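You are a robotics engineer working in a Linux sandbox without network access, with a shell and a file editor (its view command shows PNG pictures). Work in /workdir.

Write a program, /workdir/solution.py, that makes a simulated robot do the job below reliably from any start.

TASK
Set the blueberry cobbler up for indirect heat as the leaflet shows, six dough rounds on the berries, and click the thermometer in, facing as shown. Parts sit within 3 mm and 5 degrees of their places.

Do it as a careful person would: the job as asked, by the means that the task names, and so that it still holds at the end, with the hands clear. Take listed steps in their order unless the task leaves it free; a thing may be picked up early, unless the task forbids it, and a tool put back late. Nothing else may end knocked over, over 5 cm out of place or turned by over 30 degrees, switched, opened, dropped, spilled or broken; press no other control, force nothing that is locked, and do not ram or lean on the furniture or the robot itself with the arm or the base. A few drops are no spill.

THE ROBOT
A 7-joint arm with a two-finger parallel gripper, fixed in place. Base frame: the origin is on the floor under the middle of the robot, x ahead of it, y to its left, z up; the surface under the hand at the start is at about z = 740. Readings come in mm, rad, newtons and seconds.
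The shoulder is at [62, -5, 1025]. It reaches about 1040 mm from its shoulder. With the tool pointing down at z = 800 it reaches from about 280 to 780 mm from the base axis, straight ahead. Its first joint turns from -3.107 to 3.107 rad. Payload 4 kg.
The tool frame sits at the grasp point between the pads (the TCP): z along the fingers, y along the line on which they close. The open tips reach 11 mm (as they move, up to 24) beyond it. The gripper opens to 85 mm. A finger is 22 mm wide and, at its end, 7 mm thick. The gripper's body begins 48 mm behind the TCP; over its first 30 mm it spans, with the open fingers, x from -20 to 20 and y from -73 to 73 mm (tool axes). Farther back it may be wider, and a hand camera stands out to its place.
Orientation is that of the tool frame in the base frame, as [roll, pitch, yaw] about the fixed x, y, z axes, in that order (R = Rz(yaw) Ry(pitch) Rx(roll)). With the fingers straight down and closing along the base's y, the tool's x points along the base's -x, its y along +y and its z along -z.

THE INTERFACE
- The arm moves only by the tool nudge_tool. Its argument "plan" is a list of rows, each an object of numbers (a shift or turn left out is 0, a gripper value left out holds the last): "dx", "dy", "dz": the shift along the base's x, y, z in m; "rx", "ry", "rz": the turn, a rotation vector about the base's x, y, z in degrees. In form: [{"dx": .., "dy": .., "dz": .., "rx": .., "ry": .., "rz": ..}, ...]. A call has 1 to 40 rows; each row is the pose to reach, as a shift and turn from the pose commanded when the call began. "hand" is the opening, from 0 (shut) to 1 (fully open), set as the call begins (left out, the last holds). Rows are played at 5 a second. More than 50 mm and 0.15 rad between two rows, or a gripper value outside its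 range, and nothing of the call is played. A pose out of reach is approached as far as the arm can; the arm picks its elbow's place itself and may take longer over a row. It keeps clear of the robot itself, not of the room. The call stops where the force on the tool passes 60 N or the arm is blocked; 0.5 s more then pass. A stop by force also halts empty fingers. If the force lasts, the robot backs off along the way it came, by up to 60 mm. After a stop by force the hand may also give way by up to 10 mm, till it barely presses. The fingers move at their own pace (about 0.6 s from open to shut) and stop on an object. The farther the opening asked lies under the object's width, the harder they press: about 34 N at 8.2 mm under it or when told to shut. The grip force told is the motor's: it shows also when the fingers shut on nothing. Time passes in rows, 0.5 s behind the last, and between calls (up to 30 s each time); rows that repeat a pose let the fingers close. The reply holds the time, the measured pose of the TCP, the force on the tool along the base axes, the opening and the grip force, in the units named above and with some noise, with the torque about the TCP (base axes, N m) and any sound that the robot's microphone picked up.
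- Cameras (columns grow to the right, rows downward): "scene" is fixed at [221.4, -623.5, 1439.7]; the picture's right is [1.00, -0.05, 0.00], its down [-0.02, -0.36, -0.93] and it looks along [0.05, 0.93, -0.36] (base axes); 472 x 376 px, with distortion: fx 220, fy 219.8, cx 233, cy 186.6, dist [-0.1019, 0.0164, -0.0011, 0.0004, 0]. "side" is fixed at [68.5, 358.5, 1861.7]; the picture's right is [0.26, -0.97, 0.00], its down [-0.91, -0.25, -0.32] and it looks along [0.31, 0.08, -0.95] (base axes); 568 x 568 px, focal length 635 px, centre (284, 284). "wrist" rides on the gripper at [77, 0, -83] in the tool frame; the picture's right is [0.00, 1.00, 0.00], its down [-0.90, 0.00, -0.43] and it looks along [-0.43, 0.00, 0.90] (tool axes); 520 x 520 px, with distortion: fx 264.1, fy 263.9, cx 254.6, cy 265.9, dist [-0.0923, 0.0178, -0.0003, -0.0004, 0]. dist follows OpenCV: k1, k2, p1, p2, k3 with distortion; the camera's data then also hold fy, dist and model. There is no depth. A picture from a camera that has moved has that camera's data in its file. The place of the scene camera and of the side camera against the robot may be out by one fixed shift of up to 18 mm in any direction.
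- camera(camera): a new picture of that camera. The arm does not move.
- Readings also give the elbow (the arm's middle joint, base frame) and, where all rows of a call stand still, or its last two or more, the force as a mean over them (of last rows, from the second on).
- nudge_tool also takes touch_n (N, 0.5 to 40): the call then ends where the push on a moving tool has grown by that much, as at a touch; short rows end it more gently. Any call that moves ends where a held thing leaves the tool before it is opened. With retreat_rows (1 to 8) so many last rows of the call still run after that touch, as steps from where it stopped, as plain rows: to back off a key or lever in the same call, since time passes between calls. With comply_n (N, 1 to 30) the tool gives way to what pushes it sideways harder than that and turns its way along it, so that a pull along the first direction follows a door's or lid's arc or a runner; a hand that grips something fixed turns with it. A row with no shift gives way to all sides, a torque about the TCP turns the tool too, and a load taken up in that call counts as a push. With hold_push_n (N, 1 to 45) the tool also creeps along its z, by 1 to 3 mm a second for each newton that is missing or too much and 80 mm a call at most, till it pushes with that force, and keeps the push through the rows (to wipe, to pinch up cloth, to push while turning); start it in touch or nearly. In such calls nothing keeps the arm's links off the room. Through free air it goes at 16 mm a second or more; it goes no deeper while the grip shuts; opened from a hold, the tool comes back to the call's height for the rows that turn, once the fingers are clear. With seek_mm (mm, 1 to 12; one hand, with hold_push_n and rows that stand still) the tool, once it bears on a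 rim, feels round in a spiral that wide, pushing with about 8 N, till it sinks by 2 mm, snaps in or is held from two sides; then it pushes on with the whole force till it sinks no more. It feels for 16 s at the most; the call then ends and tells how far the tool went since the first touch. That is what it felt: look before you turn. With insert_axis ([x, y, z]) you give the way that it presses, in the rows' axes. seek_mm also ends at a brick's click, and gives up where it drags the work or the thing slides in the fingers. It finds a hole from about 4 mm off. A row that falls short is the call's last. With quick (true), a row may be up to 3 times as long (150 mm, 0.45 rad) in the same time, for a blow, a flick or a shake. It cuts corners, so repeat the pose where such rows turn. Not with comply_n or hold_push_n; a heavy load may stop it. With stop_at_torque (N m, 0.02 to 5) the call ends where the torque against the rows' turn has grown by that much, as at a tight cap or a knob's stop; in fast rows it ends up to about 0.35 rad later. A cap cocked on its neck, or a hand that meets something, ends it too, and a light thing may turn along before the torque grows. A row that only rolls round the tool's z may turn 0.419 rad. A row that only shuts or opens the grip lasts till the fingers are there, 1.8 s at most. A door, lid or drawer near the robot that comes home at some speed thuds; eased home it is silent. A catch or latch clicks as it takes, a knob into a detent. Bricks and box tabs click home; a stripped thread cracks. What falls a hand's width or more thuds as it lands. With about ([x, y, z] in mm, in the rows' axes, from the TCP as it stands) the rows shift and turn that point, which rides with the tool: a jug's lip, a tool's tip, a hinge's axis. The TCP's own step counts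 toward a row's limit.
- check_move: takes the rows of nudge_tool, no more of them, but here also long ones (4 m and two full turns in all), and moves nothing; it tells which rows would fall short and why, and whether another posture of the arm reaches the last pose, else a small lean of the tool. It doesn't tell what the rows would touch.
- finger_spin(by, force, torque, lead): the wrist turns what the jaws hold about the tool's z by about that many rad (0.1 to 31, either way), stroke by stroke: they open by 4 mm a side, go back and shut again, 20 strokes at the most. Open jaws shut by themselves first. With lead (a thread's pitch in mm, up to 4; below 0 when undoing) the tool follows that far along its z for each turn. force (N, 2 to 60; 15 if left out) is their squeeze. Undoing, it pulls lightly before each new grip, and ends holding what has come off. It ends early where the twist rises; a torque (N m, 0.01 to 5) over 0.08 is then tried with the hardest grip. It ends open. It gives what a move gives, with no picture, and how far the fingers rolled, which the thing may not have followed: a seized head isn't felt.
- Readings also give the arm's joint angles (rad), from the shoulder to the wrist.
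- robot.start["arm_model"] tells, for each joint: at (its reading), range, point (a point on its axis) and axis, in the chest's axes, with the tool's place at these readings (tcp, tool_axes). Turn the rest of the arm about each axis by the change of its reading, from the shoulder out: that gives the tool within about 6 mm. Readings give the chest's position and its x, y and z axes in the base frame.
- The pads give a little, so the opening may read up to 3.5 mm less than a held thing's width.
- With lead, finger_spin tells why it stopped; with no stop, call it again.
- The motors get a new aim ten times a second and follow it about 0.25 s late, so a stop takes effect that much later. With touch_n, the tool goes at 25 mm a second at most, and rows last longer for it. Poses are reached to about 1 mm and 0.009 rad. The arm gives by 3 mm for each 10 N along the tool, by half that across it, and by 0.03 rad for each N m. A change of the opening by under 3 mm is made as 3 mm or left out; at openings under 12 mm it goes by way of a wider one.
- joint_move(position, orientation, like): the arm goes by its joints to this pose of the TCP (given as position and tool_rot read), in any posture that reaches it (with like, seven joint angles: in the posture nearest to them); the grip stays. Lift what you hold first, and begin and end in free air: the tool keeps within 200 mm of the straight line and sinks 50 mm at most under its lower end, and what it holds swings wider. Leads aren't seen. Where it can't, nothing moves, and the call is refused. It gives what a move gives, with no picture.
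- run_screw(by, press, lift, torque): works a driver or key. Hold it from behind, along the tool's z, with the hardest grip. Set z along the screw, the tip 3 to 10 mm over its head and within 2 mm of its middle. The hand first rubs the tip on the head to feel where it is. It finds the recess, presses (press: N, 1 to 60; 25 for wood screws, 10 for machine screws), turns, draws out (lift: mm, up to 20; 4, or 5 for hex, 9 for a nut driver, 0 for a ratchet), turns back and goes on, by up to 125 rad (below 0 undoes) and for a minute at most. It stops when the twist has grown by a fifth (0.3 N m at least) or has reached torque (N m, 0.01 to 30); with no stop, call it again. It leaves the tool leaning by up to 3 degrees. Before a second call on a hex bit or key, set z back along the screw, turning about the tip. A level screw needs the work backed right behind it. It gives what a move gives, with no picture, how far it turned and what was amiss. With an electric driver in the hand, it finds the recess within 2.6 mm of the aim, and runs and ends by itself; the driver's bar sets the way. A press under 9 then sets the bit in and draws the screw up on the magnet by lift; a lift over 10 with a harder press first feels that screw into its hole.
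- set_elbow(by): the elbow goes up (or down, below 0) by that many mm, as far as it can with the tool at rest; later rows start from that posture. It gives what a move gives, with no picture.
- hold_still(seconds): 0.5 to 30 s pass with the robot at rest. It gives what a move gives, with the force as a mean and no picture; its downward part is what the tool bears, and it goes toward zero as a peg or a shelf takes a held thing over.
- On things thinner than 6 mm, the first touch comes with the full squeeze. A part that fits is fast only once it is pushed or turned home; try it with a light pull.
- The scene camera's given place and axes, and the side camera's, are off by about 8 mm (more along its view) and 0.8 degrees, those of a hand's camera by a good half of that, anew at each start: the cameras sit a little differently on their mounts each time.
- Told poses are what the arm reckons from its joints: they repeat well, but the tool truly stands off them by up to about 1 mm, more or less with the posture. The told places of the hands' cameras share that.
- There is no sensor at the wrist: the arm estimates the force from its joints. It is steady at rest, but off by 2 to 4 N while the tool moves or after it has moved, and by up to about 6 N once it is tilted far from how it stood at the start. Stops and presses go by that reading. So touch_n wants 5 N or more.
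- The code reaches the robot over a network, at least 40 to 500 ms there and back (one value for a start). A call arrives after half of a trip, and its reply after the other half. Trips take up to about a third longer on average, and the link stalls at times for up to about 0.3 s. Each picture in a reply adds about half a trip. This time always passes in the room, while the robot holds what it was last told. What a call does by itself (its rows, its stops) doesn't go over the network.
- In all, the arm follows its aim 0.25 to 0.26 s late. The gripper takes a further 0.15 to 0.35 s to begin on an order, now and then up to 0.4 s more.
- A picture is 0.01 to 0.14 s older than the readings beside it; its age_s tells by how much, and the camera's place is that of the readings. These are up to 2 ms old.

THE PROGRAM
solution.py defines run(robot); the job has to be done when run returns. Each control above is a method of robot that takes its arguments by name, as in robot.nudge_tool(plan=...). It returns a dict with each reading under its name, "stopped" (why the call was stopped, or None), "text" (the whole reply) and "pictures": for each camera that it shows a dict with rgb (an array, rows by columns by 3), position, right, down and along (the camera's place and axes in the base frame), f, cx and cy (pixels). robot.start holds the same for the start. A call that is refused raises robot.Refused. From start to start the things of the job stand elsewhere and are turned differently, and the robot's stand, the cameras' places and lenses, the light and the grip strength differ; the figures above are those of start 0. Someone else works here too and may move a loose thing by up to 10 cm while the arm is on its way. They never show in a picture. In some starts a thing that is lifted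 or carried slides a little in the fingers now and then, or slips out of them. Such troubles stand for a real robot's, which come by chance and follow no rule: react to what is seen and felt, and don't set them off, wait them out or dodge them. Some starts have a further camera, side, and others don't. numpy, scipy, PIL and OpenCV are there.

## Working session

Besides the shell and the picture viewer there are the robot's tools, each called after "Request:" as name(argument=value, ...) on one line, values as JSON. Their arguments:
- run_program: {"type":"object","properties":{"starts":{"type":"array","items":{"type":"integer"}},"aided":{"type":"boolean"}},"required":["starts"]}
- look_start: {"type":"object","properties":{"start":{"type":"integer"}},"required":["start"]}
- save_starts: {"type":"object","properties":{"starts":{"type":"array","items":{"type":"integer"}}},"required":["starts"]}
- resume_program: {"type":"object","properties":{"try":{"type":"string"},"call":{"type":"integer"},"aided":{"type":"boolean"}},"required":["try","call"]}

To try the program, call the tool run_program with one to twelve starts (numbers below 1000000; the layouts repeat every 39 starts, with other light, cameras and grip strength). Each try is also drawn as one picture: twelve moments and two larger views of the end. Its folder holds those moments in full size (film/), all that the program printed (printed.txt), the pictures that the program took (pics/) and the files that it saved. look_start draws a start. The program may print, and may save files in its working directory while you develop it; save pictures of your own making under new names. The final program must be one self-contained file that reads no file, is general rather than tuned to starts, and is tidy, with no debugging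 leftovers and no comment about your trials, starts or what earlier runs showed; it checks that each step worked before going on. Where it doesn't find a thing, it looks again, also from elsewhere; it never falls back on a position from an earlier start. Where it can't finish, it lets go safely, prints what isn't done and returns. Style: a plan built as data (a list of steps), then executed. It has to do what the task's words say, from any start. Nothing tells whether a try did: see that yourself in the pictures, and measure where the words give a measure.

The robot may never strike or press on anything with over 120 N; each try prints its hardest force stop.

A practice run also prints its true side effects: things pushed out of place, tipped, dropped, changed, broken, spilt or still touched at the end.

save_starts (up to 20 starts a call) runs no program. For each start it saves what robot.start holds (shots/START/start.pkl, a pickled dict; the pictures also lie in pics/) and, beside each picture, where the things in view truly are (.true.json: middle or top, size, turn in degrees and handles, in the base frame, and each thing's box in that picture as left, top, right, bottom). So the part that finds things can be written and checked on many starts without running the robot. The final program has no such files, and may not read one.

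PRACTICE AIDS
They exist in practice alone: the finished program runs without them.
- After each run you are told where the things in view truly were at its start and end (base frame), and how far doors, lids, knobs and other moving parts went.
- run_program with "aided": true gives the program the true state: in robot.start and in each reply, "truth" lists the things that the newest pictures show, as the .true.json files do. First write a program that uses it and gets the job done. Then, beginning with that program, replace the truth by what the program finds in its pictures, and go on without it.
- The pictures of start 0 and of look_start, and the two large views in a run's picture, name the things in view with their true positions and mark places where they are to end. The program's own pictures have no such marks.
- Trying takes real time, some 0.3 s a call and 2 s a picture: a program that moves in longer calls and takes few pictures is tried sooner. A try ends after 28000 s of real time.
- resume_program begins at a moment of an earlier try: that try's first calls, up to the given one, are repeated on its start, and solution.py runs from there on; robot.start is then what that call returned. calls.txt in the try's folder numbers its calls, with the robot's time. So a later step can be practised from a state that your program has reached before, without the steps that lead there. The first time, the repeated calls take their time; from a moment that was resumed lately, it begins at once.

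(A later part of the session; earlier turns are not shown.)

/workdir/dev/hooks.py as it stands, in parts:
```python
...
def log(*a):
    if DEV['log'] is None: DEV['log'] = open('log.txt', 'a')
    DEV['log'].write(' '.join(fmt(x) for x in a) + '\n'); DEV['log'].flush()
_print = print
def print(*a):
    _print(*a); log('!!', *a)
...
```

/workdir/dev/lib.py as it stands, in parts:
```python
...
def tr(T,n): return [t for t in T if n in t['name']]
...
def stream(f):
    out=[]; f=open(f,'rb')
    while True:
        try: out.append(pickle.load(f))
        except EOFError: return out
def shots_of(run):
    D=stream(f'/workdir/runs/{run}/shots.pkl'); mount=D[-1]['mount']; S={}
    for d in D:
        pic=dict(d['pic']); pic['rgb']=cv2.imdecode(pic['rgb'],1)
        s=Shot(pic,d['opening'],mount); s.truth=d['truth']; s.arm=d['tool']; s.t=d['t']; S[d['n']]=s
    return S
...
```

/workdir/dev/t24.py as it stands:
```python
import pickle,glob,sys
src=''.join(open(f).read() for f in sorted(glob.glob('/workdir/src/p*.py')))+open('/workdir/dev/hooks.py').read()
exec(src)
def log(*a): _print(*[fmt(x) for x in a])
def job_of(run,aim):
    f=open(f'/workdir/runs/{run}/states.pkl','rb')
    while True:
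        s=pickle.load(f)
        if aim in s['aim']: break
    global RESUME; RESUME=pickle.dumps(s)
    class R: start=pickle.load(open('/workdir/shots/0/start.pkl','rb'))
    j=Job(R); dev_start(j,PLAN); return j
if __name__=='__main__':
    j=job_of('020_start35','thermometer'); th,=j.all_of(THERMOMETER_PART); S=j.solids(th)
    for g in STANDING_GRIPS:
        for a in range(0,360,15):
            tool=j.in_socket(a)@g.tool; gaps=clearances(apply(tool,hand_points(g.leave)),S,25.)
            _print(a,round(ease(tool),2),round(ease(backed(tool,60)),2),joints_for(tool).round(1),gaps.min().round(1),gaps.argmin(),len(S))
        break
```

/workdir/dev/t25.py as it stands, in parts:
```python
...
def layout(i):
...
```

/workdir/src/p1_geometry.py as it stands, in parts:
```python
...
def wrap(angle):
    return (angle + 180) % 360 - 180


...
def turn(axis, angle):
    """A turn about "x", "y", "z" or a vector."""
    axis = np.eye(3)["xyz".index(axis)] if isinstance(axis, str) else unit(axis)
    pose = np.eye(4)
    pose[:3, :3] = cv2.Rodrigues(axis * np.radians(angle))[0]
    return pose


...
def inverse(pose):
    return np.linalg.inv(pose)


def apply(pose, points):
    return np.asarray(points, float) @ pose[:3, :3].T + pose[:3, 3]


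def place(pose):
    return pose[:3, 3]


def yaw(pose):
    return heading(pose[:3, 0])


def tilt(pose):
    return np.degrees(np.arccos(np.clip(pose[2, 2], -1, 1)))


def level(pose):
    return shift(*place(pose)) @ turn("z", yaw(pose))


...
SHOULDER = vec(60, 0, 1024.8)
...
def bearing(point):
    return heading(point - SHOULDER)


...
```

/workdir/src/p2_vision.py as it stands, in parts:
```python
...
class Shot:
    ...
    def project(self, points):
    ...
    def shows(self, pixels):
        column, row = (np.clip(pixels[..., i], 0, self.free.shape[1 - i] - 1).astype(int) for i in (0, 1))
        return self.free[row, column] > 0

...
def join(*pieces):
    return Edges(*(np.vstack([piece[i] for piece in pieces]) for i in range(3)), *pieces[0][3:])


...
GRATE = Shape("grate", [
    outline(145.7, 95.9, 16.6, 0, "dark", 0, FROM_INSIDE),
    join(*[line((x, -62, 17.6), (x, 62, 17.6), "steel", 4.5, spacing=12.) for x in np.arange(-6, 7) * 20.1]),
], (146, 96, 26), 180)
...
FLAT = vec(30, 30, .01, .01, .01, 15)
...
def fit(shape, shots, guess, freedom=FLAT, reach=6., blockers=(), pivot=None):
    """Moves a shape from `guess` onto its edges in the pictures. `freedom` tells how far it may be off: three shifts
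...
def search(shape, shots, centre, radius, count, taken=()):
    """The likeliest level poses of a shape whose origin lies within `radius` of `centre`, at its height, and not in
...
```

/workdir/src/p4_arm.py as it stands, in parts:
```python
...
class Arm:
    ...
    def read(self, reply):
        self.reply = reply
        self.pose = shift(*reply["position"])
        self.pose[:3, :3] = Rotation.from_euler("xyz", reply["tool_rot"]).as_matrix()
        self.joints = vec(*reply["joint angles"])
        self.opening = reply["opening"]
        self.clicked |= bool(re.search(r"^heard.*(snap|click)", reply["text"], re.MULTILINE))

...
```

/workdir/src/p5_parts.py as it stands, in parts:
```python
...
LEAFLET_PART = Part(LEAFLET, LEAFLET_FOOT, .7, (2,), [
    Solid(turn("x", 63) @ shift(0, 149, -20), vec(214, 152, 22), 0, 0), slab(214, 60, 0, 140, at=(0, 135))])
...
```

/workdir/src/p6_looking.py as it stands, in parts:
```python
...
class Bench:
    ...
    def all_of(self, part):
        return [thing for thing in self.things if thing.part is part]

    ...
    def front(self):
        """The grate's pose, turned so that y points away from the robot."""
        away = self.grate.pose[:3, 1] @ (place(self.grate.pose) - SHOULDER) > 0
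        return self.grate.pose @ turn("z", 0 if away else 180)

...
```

```bash
cd /workdir; python3 dev/rep.py 036 | cut -c1-175
```

```text
##### 036_start16 == None t 664.20
dish on the trivet t  #24 sits dish (0 0) 0.77 miss 2.46 [-1.8 -1.6] err [-1.  -1.6 -0.5] yaw 0.1 truetilt 0
front middle dough ro nudge 254.70 stopped in row 3: the held thing left the tool; th ()  (1.07 0.11) (0.90 0.10 -1.60) 41.90 0.70
front right dough rou nudge 351.80 stopped in row 3: the held thing left the tool; th ()  (0.44 0.17) (1.00 -1.20 1.10) 41.30 2.10
back middle dough rou nudge 381.60 stopped in row 3: the held thing left the tool; th ()  (0.44 0.00) (0.20 -0.30 -1.00) 42.40 0.10
back right dough roun nudge 472.30 stopped in row 3: the held thing left the tool; th ()  (0.54 0.00) (0.10 -1.40 0.00) 41.60 0.10
thermometer clicked i tip [ 0.5 -0.1 -8.9] 0.99
  snap -0.80 -3.20 11.40) 14.10 30.8
  rounds 41.6/1.5 41.9/1.6 40.8/1.5 42.4/1.1 41.6/1.1 41.9/0.7
  END shi 0.9 z767 a0 | tri 0.9 z776 a-1 | dis 0.1 z817 a-1 | rou 0.3 z835 | rou 1.5 z835 | rou 1.0 z835 | rou 1.1 z835 | rou 1.7 z835 | rou 0.5 z835 | the 1.3 z798 a0
##### 036_start17 == None t 503.40
heat shield on the gr !! Trouble with the heat shield on the grate: the heat shield isn't where it was.
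dish on the trivet t  nudge 187.40 stopped in row 4: the force on the tool changed by ()  (3.81 0.53) (-0.20 0.10 -4.40) 3.60 37.10
front left dough roun nudge 260.60 stopped in row 3: the held thing left the tool; th ()  (0.83 0.28) (-1.70 -1.30 0.10) 41.60 2.20
back middle dough rou nudge 328.10 stopped in row 3: the held thing left the tool; th ()  (0.62 0.57) (-1.00 -1.10 -1.20) 45.20 2.70
thermometer clicked i tip [ 0.6 -0.3 -7.9] 1.49
  snap -3.30 1.30 7.60) 14.00 40.7
  rounds 40.4/2.2 41.6/0.8 42.0/0.8 42.0/1.4 42.0/1.3 40.4/2.3
  END shi 1.0 z767 a0 | tri 2.3 z776 a0 | dis 1.0 z817 a-1 | rou 1.3 z835 | rou 1.1 z835 | rou 0.1 z835 | rou 1.1 z835 | rou 0.1 z835 | rou 1.2 z835 | the 0.3 z798 a0
##### 036_start18 == None t 941.10
ing the grate and the !! Trouble with finding the grate and the parts: a thermometer isn't to be found.
heat shield on the gr #28 hold (0.87 False [-0.8  0.4  0.6] [-0.2  1.9  0.3]) 3.20 36.30 err [-4.  -0.1  2.8] yaw -1.4 truetilt 2
front middle dough ro nudge 259.80 stopped in row 3: the held thing left the tool; th ()  (0.10 0.00) (-1.40 1.10 0.60) 41.90 1.70
front middle dough ro lost 41.30 0.00
front middle dough ro !! Trouble with the front middle dough round: the dough round isn't in the fingers.
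front middle dough ro #50 sits dough round (0 -28) 0.93 miss 2.51 [-0.6 -2.4] err [-1.2 -1.   0.5] yaw 0.0 truetilt 0
front left dough roun nudge 363.10 stopped in row 3: the held thing left the tool; th ()  (0.81 0.11) (-1.60 0.50 1.10) 42.20 0.10
front left dough roun lost 42.20 0.20
front left dough roun !! Trouble with the front left dough round: the dough round isn't in the fingers.
front left dough roun lost 41.60 0.50
front left dough roun !! Trouble with the front left dough round: the dough round isn't in the fingers.
front left dough roun grip dough round lean 45 (0.45 1.51)
front left dough roun nudge 493.30 stopped in row 3: the held thing left the tool; th ()  (0.64 0.09) (0.10 1.00 1.00) 50.90 1.50
back middle dough rou nudge 574.70 stopped in row 3: the held thing left the tool; th ()  (0.36 0.49) (-1.90 1.10 0.60) 41.60 0.00
back middle dough rou lost 41.60 0.10
back middle dough rou !! Trouble with the back middle dough round: the dough round isn't in the fingers.
back middle dough rou #94 down 0.29 1.88
back middle dough rou #95 sits dough round (0 28) 0.11 miss inf [0.1 0.1] err [ 5.3 22.3  2.5] yaw 0.0 truetilt 0
back middle dough rou #102 sits dough round (0 28) 0.79 miss 2.21 [ 0.7 -2.1] err [-0.6 -0.6  2.5] yaw 0.0 truetilt 0
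thermometer clicked i tip [-0.6  0.4 -6. ] 1.89
thermometer clicked i tip [-0.1  0.1 -8.1] 1.06
  snap -5.40 0.60 10.40) 14.10 40.7
  rounds 41.9/1.2 41.6/1.0 41.9/0.6 42.2/0.2 41.9/1.2 41.9/0.4 41.6/1.4 41.9/1.0 41.9/0.2 41.9/0.7 41.9/0.4 41.9/0.4 40.3/1.6 41.6/1.2
  END shi 1.8 z767 a0 | tri 2.1 z776 a0 | dis 1.1 z817 a0 | rou 1.1 z835 | rou 1.1 z835 | rou 0.5 z835 | rou 1.1 z833 | rou 1.1 z835 | rou 0.5 z835 | the 0.6 z798 a0
##### 036_start19 !! Trouble with the heat shield on the grate: there is no wa
heat shield on the gr !! Trouble with the heat shield on the grate: there is no way to take the heat shield.
heat shield on the gr !! Trouble with the heat shield on the grate: there is no way to take the heat shield.
heat shield on the gr !! Trouble with the heat shield on the grate: there is no way to take the heat shield.
heat shield on the gr !! Trouble with the heat shield on the grate: there is no way to take the heat shield.
heat shield on the gr !! Trouble with the heat shield on the grate: there is no way to take the heat shield.
heat shield on the gr !! Trouble with the heat shield on the grate: there is no way to take the heat shield.
heat shield on the gr !! Not done: the heat shield on the grate; the trivet in the shield; the dish on the trivet; the front middle dough round; the front left dough round;
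  rounds
  END shi 272.0 z750 a-70 | tri 435.4 z755 a-85 | dis 383.0 z766 a-1 | rou 213.6 z757 TILT23 | rou 207.6 z758 | rou 232.7 z750 | rou 136.7 z758 | rou 135.1 z758 | rou 200.5 z7
##### 036_start21 == None t 664.50
dish on the trivet t  #24 sits dish (0 0) 0.89 miss 2.57 [ 0.2 -2.6] err [0.2 0.5 1.4] yaw -0.2 truetilt 0
front middle dough ro #33 down 0.23 -2.25
front left dough roun #43 down 0.59 -1.71
front left dough roun #44 sits dough round (-56 -28) 0.89 miss 2.21 [-2.2 -0.4] err [-1.1  0.6 -0.1] yaw 0.0 truetilt 0
front right dough rou nudge 369.90 stopped in row 3: the held thing left the tool; th ()  (0.71 0.11) (0.30 0.20 -0.90) 42.40 0.70
front right dough rou grip dough round lean 0 (0.30 1.64)
back left dough round nudge 474.80 stopped in row 3: the held thing left the tool; th ()  (0.95 0.11) (0.70 0.30 -0.60) 42.00 0.90
back right dough roun nudge 510.20 stopped in row 3: the held thing left the tool; th ()  (0.24 0.11) (1.10 -0.50 -0.50) 42.00 0.10
thermometer clicked i tip [ 0.3  1.6 -8.7] 1.25
  snap -4.10 -1.80 9.70) 14.00 37.8
  rounds 40.8/2.0 41.2/2.4 41.6/2.8 41.6/1.5 42.4/0.5 41.6/1.2 42.0/0.9 42.0/1.4 41.6/0.7
  END shi 1.9 z767 a0 | tri 2.2 z776 a0 | dis 0.9 z817 a0 | rou 1.3 z835 | rou 1.0 z835 | rou 0.7 z835 | rou 0.5 z835 | rou 0.7 z835 | rou 1.2 z835 | the 0.6 z798 a0
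##### 036_start22 == None t 583.70
dish on the trivet t  #24 sits dish (0 0) 0.96 miss 2.99 [-1.3 -2.7] err [-0.1 -0.8  1.1] yaw -0.3 truetilt 0
front left dough roun nudge 280.80 stopped in row 3: the held thing left the tool; th ()  (1.00 0.08) (-1.30 0.60 -0.30) 42.20 0.70
front right dough rou nudge 316.70 stopped in row 3: the held thing left the tool; th ()  (0.46 0.45) (0.40 -0.90 -0.60) 49.30 2.20
front right dough rou nudge 318.20 stopped in row 3: the held thing left the tool; th ()  (0.33 0.00) (-0.60 -1.50 -0.40) 41.50 0.00
back left dough round nudge 391.70 stopped in row 3: the held thing left the tool; th ()  (0.70 0.00) (-0.30 -1.70 -0.90) 42.20 0.40
back right dough roun nudge 438.10 stopped in row 3: the held thing left the tool; th ()  (1.05 0.16) (-0.20 -1.90 1.60) 42.20 1.40
thermometer clicked i tip [ 0.2  1.  -9.1] 0.73
  snap -1.80 -2.90 15.80) 13.90 39.2
  rounds 40.5/2.1 42.2/1.5 42.2/1.2 41.5/0.2 42.2/1.7 41.5/1.2 42.2/1.1
  END shi 1.1 z767 a0 | tri 1.5 z776 a0 | dis 1.8 z817 a0 | rou 1.1 z835 | rou 1.1 z835 | rou 1.1 z835 | rou 0.5 z835 | rou 1.5 z835 | rou 1.4 z835 | the 0.6 z798 a0
##### 036_start23 !! Trouble with the front left dough round: the fingers met 
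ing the grate and the !! Trouble with finding the grate and the parts: a thermometer isn't to be found.
heat shield on the gr elbow (478.90 -7.20 1061.10) [ 0.   1.5 -1.5  1.1  1.   0.8  0.7]
heat shield on the gr #28 hold (0.95 False [-1.3  0.5 -3. ] [-1.8 -1.9 -0.8]) 3.30 32.00 err [ 0.2 -3.3  5.8] yaw -0.1 truetilt 2
heat shield on the gr elbow (478.10 -3.90 1075.00) [ 0.   1.5 -1.4  1.1  0.9  0.9  0.7]
dish on the trivet t  nudge 229.40 stopped in row 8: the force on the tool changed by ()  (7.23 0.32) (-0.40 0.10 -2.50) 4.00 33.70
front middle dough ro nudge 254.20 stopped in row 3: the held thing left the tool; th ()  (0.49 0.20) (-0.20 0.10 -0.10) 42.90 0.10
front middle dough ro #43 down 0.62 -2.12
front middle dough ro #44 down 0.46 -2.32
front middle dough ro #46 sits dough round (0 -28) 0.75 miss 2.83 [-1.5 -0.6] err [-1.1 -0.2 -0. ] yaw 0.0 truetilt 0
front middle dough ro nudge 303.10 stopped in row 3: the held thing left the tool; th ()  (0.35 0.21) (-1.00 0.10 -0.30) 42.00 1.50
front left dough roun #56 sits dough round (-56 -28) 0.81 miss 2.29 [-0.8 -1. ] err [-1.7 -0.4 -0. ] yaw 0.0 truetilt 0
front left dough roun grip dough round lean 45 (0.45 1.63)
front left dough roun nudge 402.10 stopped in row 3: the held thing left the tool; th ()  (1.99 0.59) (-0.10 -0.80 2.80) 42.00 1.80
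front left dough roun #61 sits dough round (-56 -28) 0.81 miss 2.99 [-1.2  0.4] err [-1.1  0.1 -0. ] yaw 0.0 truetilt 0
front left dough roun grip dough round lean 12 (0.12 1.82)
front left dough roun #68 sits dish (0 0) 0.84 miss 4.56 [ 3.6 -1.5] err [-1.7 -0.9  1.2] yaw -0.1 truetilt 0
front left dough roun #68 sits dough round (0 -28) 0.87 miss 4.21 [ 4.2 -0.1] err [-2.4 -0.6 -0. ] yaw 0.0 truetilt 0
front left dough roun #68 sits dough round (-56 -28) 0.19 miss 3.14 [3.1 0.6] err [ 3.1 -4.  -0. ] yaw 0.0 truetilt 0
front left dough roun grip dough round lean 45 (0.45 1.69)
front left dough roun #74 down 0.49 -4.84
front left dough roun #76 sits dish (0 0) 0.82 miss 10.16 [ 8.1 -2.6] err [-1.4 -0.9 -0. ] yaw -0.1 truetilt 0
front left dough roun #76 sits dough round (0 -28) 0.89 miss 8.61 [ 8.6 -0.6] err [-1.9  0.1 -0. ] yaw 0.0 truetilt 0
front left dough roun #76 sits dough round (-56 -28) 0.82 miss 7.25 [ 3.1 -0.6] err [-1.5  0.1 -0. ] yaw 0.0 truetilt 0
front left dough roun !! Trouble with the front left dough round: the dough round doesn't come to sit in its place.
front left dough roun grip dough round lean 35 (0.65 2.13)
front left dough roun !! Trouble with the front left dough round: the fingers met something on the way to the dough round.
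front left dough roun grip dough round lean 35 (0.65 2.20)
front left dough roun !! Trouble with the front left dough round: the fingers met something on the way to the dough round.
front left dough roun grip dough round lean 45 (0.75 2.21)
front left dough roun !! Trouble with the front left dough round: the fingers met something on the way to the dough round.
front left dough roun grip dough round lean 35 (0.65 2.14)
front left dough roun !! Trouble with the front left dough round: the fingers met something on the way to the dough round.
front left dough roun grip dough round lean 45 (0.75 2.20)
front left dough roun nudge 596.00 stopped in row 8: the force on the tool changed by ()  (4.74 0.13) (0.30 -3.40 1.70) 50.40 0.70
front left dough roun !! Trouble with the front left dough round: the fingers met something on the way to the dough round.
front left dough roun !! Not done: the front left dough round; the front right dough round; the back middle dough round; the back left dough round; the back right dough rou
  rounds 42.0/1.2 42.0/1.1 40.5/1.9 42.0/1.0 42.5/1.4
  END shi 1.1 z767 a0 | tri 2.1 z776 a0 | dis 8.5 z817 a-2 | rou 220.4 z758 | rou 3.4 z835 | rou 229.5 z750 | rou 9.5 z835 | rou 140.5 z758 | rou 149.1 z750 | the 250.0 z756 a
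##### 036_start24 !! Trouble with the thermometer clicked in, facing the front
ing the grate and the joint_move refused [ 117.8 -183.6  964.3] [-1.3 -0.3  0.   2.4  0.   0.9 -0. ]
trivet in the shield  nudge 138.90 stopped in row 4: the force on the tool changed by ()  (10.75 0.10) (0.60 2.10 1.80) 48.00 39.80
trivet in the shield  #25 sits trivet (0 0) 0.81 miss inf [-1.6 -1.9] err [ 0.2  0.8 -1.1] yaw -0.2 truetilt 6
dish on the trivet t  #35 sits dish (0 0) 0.83 miss 2.78 [-2.6  0.8] err [-1.3  1.2 -0.4] yaw 0.2 truetilt 0
front middle dough ro nudge 257.00 stopped in row 3: the held thing left the tool; th ()  (0.37 0.11) (0.10 1.10 1.80) 42.50 3.60
front middle dough ro nudge 298.10 stopped in row 3: the held thing left the tool; th ()  (0.72 0.47) (-1.50 0.50 2.60) 42.00 1.30
front left dough roun nudge 319.60 stopped in row 3: the held thing left the tool; th ()  (0.99 0.11) (0.00 1.10 1.80) 42.00 0.10
thermometer clicked i !! Trouble with the thermometer clicked in, facing the front: there is no way to take the thermometer.
thermometer clicked i !! Trouble with the thermometer clicked in, facing the front: there is no way to take the thermometer.
thermometer clicked i !! Trouble with the thermometer clicked in, facing the front: there is no way to take the thermometer.
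thermometer clicked i !! Trouble with the thermometer clicked in, facing the front: there is no way to take the thermometer.
thermometer clicked i !! Trouble with the thermometer clicked in, facing the front: there is no way to take the thermometer.
thermometer clicked i !! Trouble with the thermometer clicked in, facing the front: there is no way to take the thermometer.
thermometer clicked i !! Not done: the thermometer clicked in, facing the front; the last look over the cobbler.
  rounds 41.5/1.6 42.0/0.8 42.0/0.9 40.3/1.8 41.5/0.8 42.0/0.5 42.0/1.1
  END shi 0.5 z767 a-1 | tri 0.5 z776 a0 | dis 1.1 z817 a0 | rou 0.5 z835 | rou 1.2 z835 | rou 0.5 z835 | rou 0.5 z835 | rou 1.2 z835 | rou 0.6 z835 | the 458.3 z748 a79 TILT9
```

```bash
cd /workdir; head -50 runs/036_start19/log.txt | cut -c1-170 | grep -v seek | head -32; cat dev/t25.py
```

```text
== finding the grate and the parts t 0.00
far view 15 1.00
grate [577.8 496.8 740.1] 86.65 0.96 (0.30 0.86) 9
  #9 found leaflet [656.  928.6 742.8] tilt 0.8 
  #9 found heat shield [554.  782.1 741.5] tilt 0.6 err [-3.   1.   1.5] yaw -0.0 truetilt 0
  #9 found dish [393.5 175.9 740.1] tilt 0.0 err [-0.5  0.9  0.1] yaw -0.3 truetilt 0
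  #9 found trivet [677.4  89.9 740.1] tilt 0.0 err [-1.6  3.9  0.1] yaw 0.5 truetilt 0
  #9 found dough round [416.  489.4 748.1] tilt 0.0 err [-2.   0.4  0.1] yaw 0.0 truetilt 0
  #9 found dough round [416.3 565.5 748.1] tilt 0.0 err [-1.7  0.5  0.1] yaw 0.0 truetilt 0
  #9 found dough round [341.9 489.8 748.1] tilt 0.0 err [-2.1  0.8  0.1] yaw 0.0 truetilt 0
  #9 found dough round [340.3 608.3 747.9] tilt 14.4 err [-2.3  0.4  0.6] yaw 0.0 truetilt 23
  #9 found dough round [584.7 254.3 740.1] tilt 0.0 err [-1.3  1.3  0.1] yaw 0.0 truetilt 0
  #9 found dough round [340.8 350.3 740.1] tilt 0.0 err [-1.2  1.3  0.1] yaw 0.0 truetilt 0
  #9 found thermometer [337.  682.8 746.7] tilt 12.0 err [0.5 1.9 1.9] yaw -6.8 truetilt 91
  #9 found block [372.8 736.1 740.1] tilt 0.0 
  #9 found board [380.1 489.6 740.1] tilt 0.0 err [-0.9  0.6  0.1] yaw -0.1 truetilt 0
== freeing the parts to be lifted t 37.50
== the heat shield on the grate t 37.50
  #10 top heat shield [554.9 780.6 740.1] tilt 0.0 err [-2.1 -0.4  0.1] yaw -0.1 truetilt 0
!! Trouble with the heat shield on the grate: there is no way to take the heat shield.
  #11 top heat shield [554.9 781.2 740.1] tilt 0.0 err [-2.1  0.2  0.1] yaw -0.1 truetilt 0
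!! Trouble with the heat shield on the grate: there is no way to take the heat shield.
  #12 top heat shield [555.1 780.7 740.1] tilt 0.0 err [-1.9 -0.3  0.1] yaw -0.1 truetilt 0
!! Trouble with the heat shield on the grate: there is no way to take the heat shield.
  #13 top heat shield [554.9 781.1 740.1] tilt 0.0 err [-2.1  0.1  0.1] yaw -0.2 truetilt 0
!! Trouble with the heat shield on the grate: there is no way to take the heat shield.
  #14 top heat shield [555.  781.  740.1] tilt 0.0 err [-2.  -0.   0.1] yaw -0.1 truetilt 0
!! Trouble with the heat shield on the grate: there is no way to take the heat shield.
  #15 top heat shield [555.  781.1 740.1] tilt 0.0 err [-2.   0.1  0.1] yaw -0.1 truetilt 0
!! Trouble with the heat shield on the grate: there is no way to take the heat shield.
!! Not done: the heat shield on the grate; the trivet in the shield; the dish on the trivet; the front middle dough round; the front left dough round; the front right dou
import json,sys,os
sys.argv=sys.argv[:]; exec(open('/workdir/dev/t24.py').read().split("if __name__")[0])
def log(*a): LOG.append(a)
LOG=[]
def layout(i):
    T={}
    for f in glob.glob(f'/workdir/shots/{i}/**/*.true.json',recursive=True):
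        d=json.load(open(f)); d=d if isinstance(d,list) else d['things']
        for t in d: T[(t['name'],tuple(t['centre']))]=t
    class R: start=pickle.load(open(f'/workdir/shots/{i}/start.pkl','rb'))
    j=Job(R); T=list(T.values()); g=[t for t in T if 'baking' in t['name']][0]
    for key,part in (('baking',GRATE_PART),('leaflet',LEAFLET_PART),('shield',SHIELD_PART),('dish',DISH_PART),('trivet',TRIVET_PART),('round',ROUND_PART),('thermometer',THERMOMETER_PART),('block',BLOCK_PART),('floured',BOARD_PART)):
        for t in T:
            if key not in t['name'] or np.hypot(*(vec(*t['centre'])-g['centre'])[:2])>620: continue
            c=vec(*t['centre']); P=shift(*c[:2],740)@turn('z',t['yaw'])
            if key=='round': P[2,3]=c[2]-10
            if key=='thermometer':
                P=shift(*c)@turn('z',t['yaw']+90)@turn('y',90-t.get('tilt',90))@shift(-15.5)
                if t.get('tilt',90)>100 or t.get('tilt',90)<85: P=shift(z=1)@P
            if key=='leaflet':
                if np.hypot(*(c-g['centre'])[:2])>330: continue
                P=P@(turn('z',0) if P[:3,1]@(c-SHOULDER)>0 else turn('z',180))@shift(0,-67,2)
            j.things.append(Thing(part,P))
    j.grate=j.things[0]; j.fence_off(); return j
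def fake_move(j,thing,grips,goals,limit=np.inf):
    grip,goal=j.choose(thing,grips,goals,limit); c=LOG[-1][-1]; lean=LOG[-1][-2]; n=len(LOG)
    j.arm.pose=shift(z=40)@thing.pose@grip.tool; j.arm.opening=np.mean(grip.reads); o=inverse(grip.tool); j.hold=Hold(thing,grip,o,o,np.eye(4),thing.pose)
    j.way_to(shift(z=20)@goal,j.hold,j.arm.pose); room=LOG[-1][-1]; J=len(LOG)-n-1; lean=str(lean)+('J%d'%LOG[-2][-1] if J else ''); thing.pose=goal; j.arm.pose=goal@grip.tool
    return f'{thing.name[:2]}{lean}:{c[1]:.1f}'+(f' room{room:.0f}' if room<10 else '') if c[1]>1.3 or J or room<10 or thing.part is THERMOMETER_PART else ''
if __name__=='__main__':
  for i in map(int,sys.argv[1:]) if len(sys.argv)>1 else range(39):
    j=layout(i); out=[]; th=(j.all_of(THERMOMETER_PART) or [None])[0]
    j.move=lambda thing,goals: out.append('aside '+fake_move(j,thing,thing.part.grips,goals))
    if len(j.things)!=14: out.append('n=%d'%len(j.things))
    try:
        if th: j.clear_parts()
        for step in PLAN[2:11]:
            part,spot=(*step.arguments,(0,0))[:2]; L=[t for t in j.all_of(part) if t.spot is None]
            if not L: continue
            t=max(L,key=j.elbow_room); t.spot=spot; out.append(fake_move(j,t,part.grips,[j.places_of(t)[0]@s for s in t.spins()]))
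        if th:
            goals=j.standing_goals()
            try: out.append(fake_move(j,th,STANDING_GRIPS,goals,2.5))
            except NoGrip: j.lay_aside(th); out.append(fake_move(j,th,STANDING_GRIPS,goals))
            e,g,ps=j.turn_to_front(th.pose); out.append('face %.2f %.0f gap %.0f'%(e,gap(ps[0],ps[-1])[1],clearances(swept([p@g.tool for p in ps],hand_points(34)),j.solids(th)).min()))
    except Trouble as e: out.append('TROUBLE '+str(e))
    _print(i,' '.join(o for o in out if o),flush=True)
```

View /workdir/runs/036_start19/film.png

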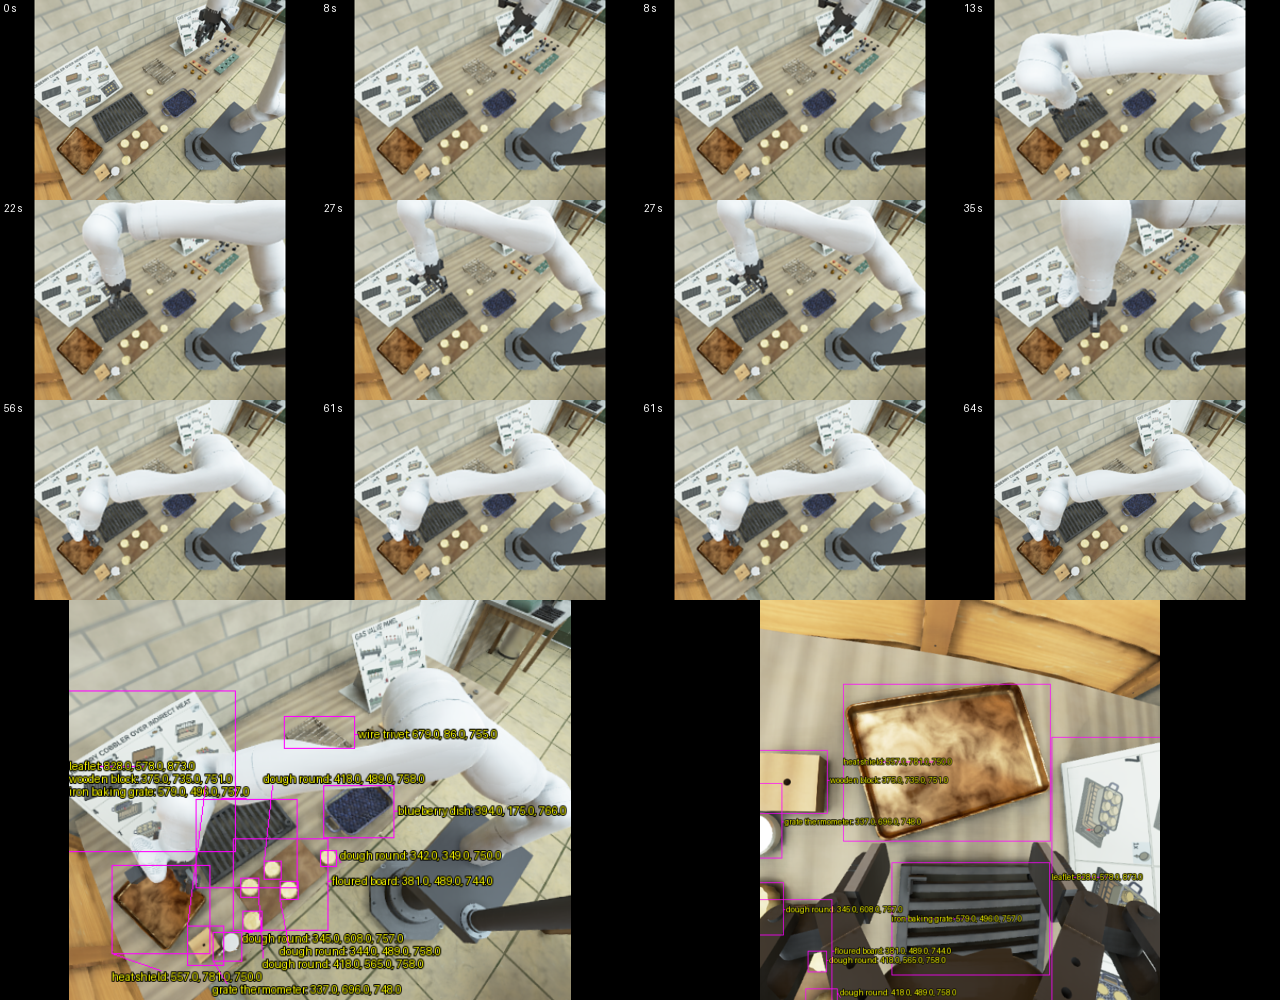

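```bash
cd /workdir; cat > dev/t42.py <<'EOF'
import sys; A=sys.argv[1:]; sys.argv=sys.argv[:1]
exec(open('/workdir/dev/t25.py').read().split("if __name__=='__main__':")[0])
o=[]
for i in range(39):
    j=layout(i); L=j.all_of(LEAFLET_PART)
    if L: p=inverse(j.front())@L[0].pose; o.append('%d:(%d,%d,%d)'%(i,*place(p)[:2],yaw(p)))
    else: o.append('%d:-'%i)
_print(*o)
EOF
python3 dev/t42.py; grep -h -B1 "found leaflet" runs/03[136]_*/log.txt | grep seek | cut -c17-60 | paste -sd' ' | fold -w 200; grep -c "found leaflet" runs/03[136]_*/log.txt | grep ":0"; head -3 runs/036_start19/log.txt;  grep -m1 "seek leaflet" runs/036_start19/log.txt
```

```text
0:(3,160,-2) 1:- 2:- 3:- 4:- 5:- 6:- 7:- 8:- 9:- 10:- 11:- 12:(-33,154,1) 13:- 14:- 15:(-36,176,-2) 16:- 17:- 18:- 19:- 20:- 21:(111,161,-2) 22:- 23:- 24:(-29,191,-1) 25:(-23,181,-2) 26:- 27:- 28:- 29:- 30:- 31:(-53,189,-8) 32:- 33:(-16,165,-2) 34:- 35:- 36:(-25,178,-3) 37:- 38:-
 (0.94 0.93 0.65)  (0.95 0.92 0.78)  (0.94 0.94 0.88)  (0.99 0.97 0.87)  (0.98 0.98 0.82)  (0.99 0.92 0.83)  (0.96 0.96 0.58)  (1.00 0.97 0.90)  (1.00 0.90 0.69)  (0.97 0.97 0.80)  (0.99 0.94 0.87)  (
0.94 0.77 0.59)  (1.00 1.00 0.60)  (0.99 0.92 0.82)  (0.99 0.99 0.96)  (1.00 1.00 1.00)  (0.99 0.99 0.92)  (0.97 0.96 0.88)  (0.99 0.78 0.73)  (0.98 0.98 0.75)  (0.97 0.95 0.95)  (1.00 1.00 0.85)  (0.
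95 0.95 0.92)  (0.99 0.99 0.69)
runs/031_start6/log.txt:0
runs/031_start8/log.txt:0
== finding the grate and the parts t 0.00
far view 15 1.00
grate [577.8 496.8 740.1] 86.65 0.96 (0.30 0.86) 9
    seek leaflet (0.99 0.78 0.73)
```

```bash
cd /workdir; cat > dev/t43.py <<'EOF'
exec(open('/workdir/dev/lib.py').read())
exec(''.join(open(f).read() for f in sorted(glob.glob('/workdir/src/p[3-6]*.py'))))
for d in sorted(glob.glob('/workdir/runs/03[136]_*')):
    st=stream(d+'/states.pkl')
    if len(st)<2: continue
    T={n:p for n,p,_ in st[1]['things']}
    if 'leaflet' not in T: print(d[14:],'none'); continue
    g=T['grate']; g=g@turn('z',0 if g[:3,1]@(place(g)-SHOULDER)>0 else 180)
    p=inverse(g)@T['leaflet']
    tt=[t for x in stream(d+'/shots.pkl')[:20] for t in x['truth'] if 'leaflet' in t['name']]
    tt=min((apply(inverse(g),t['centre']) for t in tt),key=np.linalg.norm) if tt else None
    print(d[14:],place(p).round(),round(yaw(p)),round(tilt(p)),tt.round() if tt is not None else None)
EOF
python3 dev/t43.py
```

```text
031_start10 [ 53. 151.   3.] 7 0 [ 40. 245. 133.]
031_start11 [ 17. 159.   3.] 6 0 [  7. 254. 133.]
031_start12 [-33. 126.   3.] 1 0 [-36. 221. 134.]
031_start13 [ 13. 167.   4.] 6 0 [  2. 261. 133.]
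031_start5 [-32. 149.   4.] 8 0 [-45. 243. 132.]
031_start9 [ -1. 168.   3.] -2 0 [  3. 264. 133.]
033_start10 [ 53. 140.   3.] 7 0 [ 40. 234. 133.]
033_start13 [ 13. 167.   3.] 6 0 [  3. 261. 133.]
033_start14 [-15. 168.   4.] 7 0 [-27. 264. 134.]
033_start4 [-48. 142.   3.] 7 0 [-60. 236. 134.]
033_start6 [  4. 150.   3.] 8 0 [-11. 244. 133.]
033_start7 [-11. 157.   3.] 7 0 [-25. 252. 133.]
033_start8 [-40. 162.   4.] -7 0 [-30. 258. 133.]
033_start9 [ -1. 168.   3.] -2 0 [  3. 263. 133.]
036_start16 [-66. 162.   5.] -2 0 [-63. 257. 134.]
036_start17 [-44. 161.   4.] 3 0 [-48. 257. 133.]
036_start18 [-16. 166.   4.] -3 0 [-12. 261. 133.]
036_start19 [-436.   53.    3.] -87 1 [-96. 245. 133.]
036_start21 [109. 134.   4.] -3 0 [114. 229. 133.]
036_start22 [ 16. 131.   3.] -2 0 [ 18. 226. 133.]
036_start23 [-72. 157.   3.] -1 0 [-69. 254. 133.]
036_start24 [-31. 163.   4.] -1 0 [-30. 259. 134.]
```

```bash
cd /workdir; awk '/== the dish/{p=1} p' runs/036_start23/log.txt | grep -vE "seek|  way|  grate|  near |  top " | head -62 | cut -c1-170
```

```text
== the dish on the trivet t 193.20
  #35 top dish [359.  177.1 739.8] tilt 0.0 err [-1.   0.1 -0.2] yaw 0.2 truetilt 0
  grip dish lean 13 (0.00 0.23)
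  #36 near dish [359.  177.1 739.8] tilt 0.0 err [-1.   0.1 -0.2] yaw 0.2 truetilt 0
  shut 3.50 33.60 (-0.40 -0.10 0.40) [0.2 0.1 0.6]
  #37 hold (0.66 False [ 0.2 -0.1  0.6] [-0.7 -0.1 -0.4]) 3.50 32.90 err [-0.8 -1.5 -1.4] yaw 0.3 truetilt 1
  #38 hold (0.51 False [-0.1 -0.  -0.5] [10.3  0.3 -0.1]) 5.30 35.00 err [-1.9  0.4  1.8] yaw 0.5 truetilt 8
    nudge 229.40 stopped in row 8: the force on the tool changed by ()  (7.23 0.32) (-0.40 0.10 -2.50) 4.00 33.70
  lowered [ 9.3 -0.2 21. ] [ 0.6 -0.5  4.2] -2.50 4.00 33.70
  #39 sits dish (0 0) 0.94 miss 2.03 [ 1.6 -1. ] err [-1.3  0.   1.6] yaw 0.1 truetilt 0
== the front middle dough round t 237.20
  #41 top dough round [261.7 844.2 739.8] tilt 0.0 err [-1.3 -1.8 -0.2] yaw 0.0 truetilt 0
  grip dough round lean 35 (0.35 0.27)
  #42 near dough round [261.7 844.2 739.8] tilt 0.0 err [-1.3 -1.8 -0.2] yaw 0.0 truetilt 0
    nudge 254.20 stopped in row 3: the held thing left the tool; th ()  (0.49 0.20) (-0.20 0.10 -0.10) 42.90 0.10
  shut 42.00 1.20 (-0.80 -0.10 0.50) [-0.1 -0.   0.7]
  lowered [0. 0. 0.] [ 0.5  0.7 -0.3] -0.30 42.00 1.00
  #43 round 0.62 42.00 1.00 err [-4.  -0.9 -0. ] yaw 0.0 truetilt 0
  #43 down 0.62 -2.12
  lowered [0. 0. 0.] [-0.6  0.1 -0.8] -0.30 42.00 1.70
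  #44 round 0.46 42.00 1.70 err [-1.  -0.9 -0. ] yaw 0.0 truetilt 0
  #44 down 0.46 -2.32
  lowered [0. 0. 0.] [ 0.5  0.2 -0.8] -0.40 42.00 0.70
  #45 round 0.46 42.00 0.70 err [ 0.   0.1 -0. ] yaw 0.0 truetilt 0
  #45 down 0.46 -0.17
  #46 sits dough round (0 -28) 0.75 miss 2.83 [-1.5 -0.6] err [-1.1 -0.2 -0. ] yaw 0.0 truetilt 0
  #48 top dough round [511.4 496.4 825. ] tilt 0.0 err [-0.6 -0.6 -0. ] yaw 0.0 truetilt 0
  grip dough round lean 0 (0.00 0.20)
  #49 near dough round [511.5 496.7 825. ] tilt 0.0 err [-0.5 -0.3 -0. ] yaw 0.0 truetilt 0
    nudge 303.10 stopped in row 3: the held thing left the tool; th ()  (0.35 0.21) (-1.00 0.10 -0.30) 42.00 1.50
  shut 42.00 1.10 (-0.90 0.10 -0.20) [-0.3  0.  -0.5]
  lowered [0. 0. 0.] [ 0.3  0.1 -0.4] -0.40 42.00 0.90
  #50 round 0.55 42.00 0.90 err [-0.8  0.2 -0. ] yaw 0.0 truetilt 0
  #50 down 0.55 -0.62
  #51 sits dough round (0 -28) 0.84 miss 1.40 [ 1.3 -0.5] err [-1.3  0.  -0. ] yaw 0.0 truetilt 0
== the front left dough round t 316.40
  #53 top dough round [302.6 401.8 747.8] tilt 0.0 err [-0.4 -0.2 -0.2] yaw 0.0 truetilt 0
  grip dough round lean 45 (0.45 0.78)
  #54 near dough round [302.7 402.  747.8] tilt 0.0 err [-0.3 -0.  -0.2] yaw 0.0 truetilt 0
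  shut 40.50 1.90 (0.20 -1.20 2.40) [ 0.6 -0.2  0.6]
  lowered [0. 0. 0.] [-0.5  0.2 -0.5] 1.50 40.50 2.20
  #55 round 0.48 40.50 2.20 err [-0. -0. -0.] yaw 0.0 truetilt 0
  #55 down 0.48 -0.63
  #56 sits dough round (-56 -28) 0.81 miss 2.29 [-0.8 -1. ] err [-1.7 -0.4 -0. ] yaw 0.0 truetilt 0
  #58 top dough round [509.8 552.2 825. ] tilt 0.0 err [-1.2 -0.8 -0. ] yaw 0.0 truetilt 0
  grip dough round lean 45 (0.45 1.63)
  #59 near dough round [510.2 552.1 825. ] tilt 0.0 err [-0.8 -0.9 -0. ] yaw 0.0 truetilt 0
  grip dough round lean 45 (0.75 1.35)
  shut 42.00 1.00 (0.90 -0.30 1.60) [0.  0.2 0.7]
    nudge 402.10 stopped in row 3: the held thing left the tool; th ()  (1.99 0.59) (-0.10 -0.80 2.80) 42.00 1.80
  lowered [0. 0. 0.] [-0.8  0.4  0.8] 2.80 42.00 1.80
  #60 round 0.25 42.00 1.80 err [ 1.6 -0.7 -0. ] yaw 0.0 truetilt 0
  #60 down 0.25 0.55
  #61 sits dough round (-56 -28) 0.81 miss 2.99 [-1.2  0.4] err [-1.1  0.1 -0. ] yaw 0.0 truetilt 0
  #63 top dough round [509.2 553.6 825. ] tilt 0.0 err [-0.8 -0.4 -0. ] yaw 0.0 truetilt 0
  grip dough round lean 12 (0.12 1.82)
  #64 near dough round [509.3 553.5 825. ] tilt 0.0 err [-0.7 -0.5 -0. ] yaw 0.0 truetilt 0
  shut 42.50 1.40 (-0.80 0.30 4.20) [-0.7  0.3  3.1]
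  #65 round 0.29 42.00 0.10 err [ 0.7 -3.3 36.9] yaw 0.0 truetilt 0
  #66 round 0.39 42.00 0.10 err [ 4.4 -3.  20.3] yaw 0.0 truetilt 0
  lowered [0. 0. 0.] [0.7 0.8 3.6] 3.40 42.00 0.40
  #67 round 0.29 42.00 0.40 err [ 3.5 -3.1  1. ] yaw 0.0 truetilt 0
```

```bash
cd /workdir; cat > dev/t44.py <<'EOF'
exec(open('/workdir/dev/lib.py').read())
import re
for d in sorted(glob.glob('/workdir/runs/'+sys.argv[1]+'*')):
    if not os.path.exists(d+'/holds.pkl'): continue
    H={h['n']:h for h in stream(d+'/holds.pkl')}; last={}; hold=None; k=0; holds=[]
    for l in open(d+'/log.txt'):
        if 'front middle' in l: break
        m=re.search(r'#(\d+) hold \(\S+ (\w+) \[(.*?)\] \[(.*?)\]\) (\S+) (\S+)',l)
        if m: hold=m; holds.append(m)
        if 'lowered' in l: low=l.split(']')[1].strip(' [').split()[2],l.split()[-3],l.split()[-2]
        if l.startswith('  shut'): shut=l.split()[1]
        if '  grip ' in l: lean=l.split('lean ')[1].split()[0]
        m=re.search(r'#(\d+) sits (heat shield|trivet|dish) \(.*?\) ([\d.]+) miss (\S+) \[(.*?)\]',l)
        if not m: continue
        v=np.r_[np.array(m[5].split(),float),0]
        if m[2]!='dish': last[m[2]]=v; continue
        R=level(H[int(hold[1])]['expected'])[:3,:3]
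        print(d[14:].ljust(12),k,'dish',((v-.45*last['trivet'])@R)[:2].round(1),'shi',(last['heat shield']@R)[:2].round(1),'tri',((last['trivet']-.5*last['heat shield'])@R)[:2].round(1),'lean',lean,'slip',hold[3],'sag',holds[-2][4].split()[0],hold[4].split()[0],'w',shut,hold[5],hold[6],'low',*low); k+=1
EOF
python3 dev/t44.py "03[136]" | grep -v 031_start10 | tr -s ' '
```

```text
031_start11 0 dish [0.3 0.3] shi [-0.4 -0.1] tri [ 0.7 -1.2] lean 13 slip 0.7 -0.8 -0.1 sag -0.5 -0.3 w 3.50 3.50 32.90 low -0. 0.90 3.50
031_start12 0 dish [2.2 1.7] shi [ 0.7 -0.1] tri [ 1.7 -0.1] lean 13 slip -1.1 -0.4 -0.6 sag -0.8 -0.9 w 3.60 3.60 35.60 low -0.7 -1.30 3.60
031_start12 1 dish [-0.9 1.6] shi [ 0.7 -0.1] tri [ 1.7 -0.1] lean 13 slip 1.5 -0.2 0.4 sag -0.9 -1. w 3.60 3.60 35.30 low 0. 1.90 3.60
031_start12 2 dish [0.7 0.9] shi [ 0.7 -0.1] tri [ 1.7 -0.1] lean 13 slip 2.5 -0.4 -0.4 sag -0.6 -0.4 w 3.60 3.60 35.50 low -0.2 1.20 3.60
031_start13 0 dish [0.4 1.2] shi [-1.1 -0.5] tri [ 0.7 -0. ] lean 13 slip -0.3 -0.2 -0.1 sag 0. -0.1 w 4.00 4.00 29.60 low -0.5 -2.20 4.00
031_start5 0 dish [0.8 0.4] shi [ 0.2 -0.5] tri [-0.3 -0.3] lean 13 slip 0.2 -0.5 0.3 sag -0.1 -0.7 w 3.60 3.60 31.80 low 0.1 -1.40 3.60
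031_start9 0 dish [-0.8 2.1] shi [-1. 1.1] tri [-0.7 -0.2] lean 13 slip 0.5 -0.8 1.5 sag 0. -1.6 w 3.60 3.60 34.50 low -0.9 -0.90 3.60
031_start9 1 dish [ 0.9 -0.3] shi [-1. 1.1] tri [-0.7 -0.2] lean 13 slip 0.6 -0.8 1.8 sag -0.6 -1.1 w 3.60 3.60 34.70 low -0.3 -1.50 3.60
033_start10 0 dish [1.8 0.1] shi [0.2 0.5] tri [-0.9 0.2] lean 13 slip 0.3 -0.5 0.4 sag 0.1 -0.9 w 3.60 3.60 36.60 low -0.4 -2.80 3.60
033_start10 1 dish [ 0.5 -0.6] shi [0.2 0.5] tri [-0.9 0.2] lean 13 slip 1.4 -0.8 4.1 sag -2. -2.1 w 3.60 3.60 36.00 low -1.6 -6.30 3.60
033_start13 0 dish [1.7 0.1] shi [-1.2 -0.9] tri [0.6 1.3] lean 13 slip -0.6 -0.7 0.5 sag 0.1 -0.2 w 3.50 4.00 29.20 low 0.1 0.10 4.00
033_start14 0 dish [-0.3 0.9] shi [0. 1.] tri [-0.1 0.4] lean 13 slip -0.3 0.1 -0. sag 0.5 -0.4 w 3.60 3.60 32.50 low 0.5 -1.90 3.60
033_start4 0 dish [ 2. -0.7] shi [-0.2 0.6] tri [ 0.4 -0.2] lean 13 slip 1.2 -0.2 -0.2 sag -0.2 7.1 w 3.60 5.10 31.90 low 1.4 2.20 3.90
033_start4 1 dish [-0.7 -0.2] shi [-0.2 0.6] tri [ 0.4 -0.2] lean 13 slip -0.4 -0.7 1. sag -0.2 1.6 w 3.60 3.90 31.40 low 1.2 2.60 3.60
033_start6 0 dish [-0.4 -0.6] shi [ 0. -1.] tri [ 0. -0.4] lean 13 slip 0.4 -0.4 -0.2 sag -1.5 -0.4 w 3.50 3.50 34.20 low -0.6 -2.80 3.50
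033_start7 0 dish [-0.2 -0.3] shi [-0.6 0.2] tri [-1.7 -0. ] lean 13 slip 0.5 0.8 -0.4 sag 0.4 -0.7 w 3.60 4.00 29.80 low 0.1 0.50 4.00
033_start8 0 dish [ 2.3 -0.9] shi [ 0.1 -1.6] tri [-0.3 -0.1] lean 13 slip 0.1 -0.3 1. sag 4.2 7.8 w 3.50 5.50 27.60 low 0.6 -0.10 4.10
033_start8 1 dish [-0.1 -0.1] shi [ 0.1 -1.6] tri [-0.3 -0.1] lean 13 slip 0.7 -0.3 1.7 sag 3.9 5.2 w 4.10 5.20 27.00 low 0.3 0.60 4.10
033_start9 0 dish [-0.4 -0.3] shi [-1.1 1. ] tri [0.2 0.2] lean 13 slip 0.9 -0.4 1.5 sag -0.5 -0.7 w 3.60 3.60 34.30 low -0.1 -1.20 3.60
036_start16 0 dish [ 1.7 -0.3] shi [0.7 0.9] tri [1.2 0. ] lean 13 slip 1.2 -0.1 -0.2 sag -0. 3. w 3.50 4.50 28.40 low -0.4 1.60 4.00
036_start17 0 dish [1.3 0.6] shi [0.2 1.2] tri [0.1 1.2] lean 13 slip 0.7 -0. 2.9 sag 0.2 -1.1 w 3.60 3.60 37.30 low 0.8 -4.40 3.60
036_start18 0 dish [0.9 0.1] shi [1.6 1.3] tri [0.4 0.1] lean 13 slip -2.1 -1.1 -0.9 sag -0.2 -0.5 w 3.50 3.50 37.90 low -0.5 1.70 3.50
036_start21 0 dish [1.2 1.3] shi [0.8 0.8] tri [0.7 1.1] lean 13 slip -1.2 -0.1 -0.2 sag 0.2 -0.1 w 3.60 3.60 34.30 low -0.3 -0.10 3.60
036_start21 1 dish [ 0.4 -1. ] shi [0.8 0.8] tri [0.7 1.1] lean 13 slip -0.6 -0.1 0.8 sag -1.1 -0.3 w 3.60 3.60 34.50 low -0.1 -1.80 3.60
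036_start22 0 dish [ 2.4 -1.7] shi [-0.6 -0.5] tri [0.9 1. ] lean 13 slip -0.3 -0.1 -0. sag -0.3 -0.2 w 3.70 3.70 37.10 low 0.1 -0.30 3.70
036_start22 1 dish [0.1 0.1] shi [-0.6 -0.5] tri [0.9 1. ] lean 13 slip 0.9 -0.1 0.6 sag 0.1 -0.1 w 3.70 3.70 36.30 low -0.1 -3.20 3.70
036_start23 0 dish [1.4 1.5] shi [-0.3 -1. ] tri [-0.6 0.7] lean 13 slip -0.1 -0. -0.5 sag -0.7 10.3 w 3.50 5.30 35.00 low 4.2 -2.50 4.00
036_start24 0 dish [ 2.7 -0.8] shi [ 0.2 -1.1] tri [-0.3 0.4] lean 13 slip -1. -0. 0.3 sag -0.6 -0.2 w 3.60 3.60 36.20 low -0.1 3.80 3.60
036_start24 1 dish [-1.5 0.8] shi [ 0.2 -1.1] tri [-0.3 0.4] lean 13 slip 0.7 -0. 0.1 sag 0.4 -0. w 3.60 3.60 36.80 low -0.2 2.30 3.60
```

```bash
cd /workdir; cat > dev/t45.py <<'EOF'
exec(open('/workdir/dev/lib.py').read())
np.set_printoptions(precision=1)
for d in sorted(glob.glob('/workdir/runs/'+sys.argv[1]+'*')):
    run=d[14:]; S=shots_of(run); st=stream(d+'/states.pkl'); g=st[1]['things'][0][1]
    log=open(d+'/log.txt').read(); import re
    n=int(re.search(r'#(\d+) found',log[log.rindex('\ngrate ['):])[1]); k=int(log[log.rindex('\ngrate ['):].split('\n')[1].split()[-1])
    t=[t for s in S.values() for t in tr(s.truth,'baking')][0]
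    out=[]
    for i in range(1,n+1):
        s=S[i]
        if s.shows(s.project(apply(g,GRATE.edges[0].points))).mean()<.7 or abs(s.eye[2]-1081)>45: continue
        f=fit(GRATE,[s],g,FLAT,4.); out.append('%d:%s'%(wrap(yaw(s.tool)-bearing(place(g))),(place(f.pose)-place(g))[:2]))
    print(run,(place(g)[:2]-t['centre'][:2]),' '.join(out[-7:]).replace('[ ','['))
EOF
python3 dev/t45.py 036
```

```text
036_start16 [-0.2 -0.9] -64:[0.2 -0. ] -49:[0.1 0. ] 0:[-0.2 -0.1] 44:[-0.1 -0.1] 60:[-0.2  0.2]
036_start17 [0.8 0.1] -99:[0.1 -0.1] -49:[0.1 0.3] 0:[-0.1 -0. ] 45:[0.3 0.1] 95:[-0.3 -0.3]
036_start18 [-0.9 -1. ] 60:[0.2 0. ] 0:[-0.3 -0.4] -44:[0.1 0. ] -30:[0.  -0.1] 20:[-0.2  0.2] 64:[-0.1  0.2] 81:[0.2 -0.3]
036_start19 [-1.2  0.8] -65:[0.1 0. ] -49:[-0.4 -0.2] 0:[0. 0.] 44:[-0.1  0.4] 60:[0.3 -0.2]
036_start21 [ 0.1 -0.2] -64:[0.1 -0.1] -49:[-0.1  0.5] 0:[0.1 0. ] 79:[-0.1  0. ] 60:[-0.1 -0.2]
036_start22 [ 1.  -0.4] -99:[0.2 -0.1] -49:[-0.8  0.4] 0:[-0.2 -0.1] 79:[0.  -0.1] 95:[0.1 0. ]
036_start23 [-0.8  0.1] 60:[0.  0.1] 0:[-0.1  0.3] -45:[-0.1  0.3] -30:[-0.6 -0.5] 20:[0.2 0.2] 64:[-0.1  0.2] 81:[-0.  -0.1]
036_start24 [-0.9  0.8] -99:[-0.1 -0.3] -49:[0.1 0.3] 0:[0.1 -0. ] 45:[0.  0.2] 95:[-0.1 -0. ]
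```

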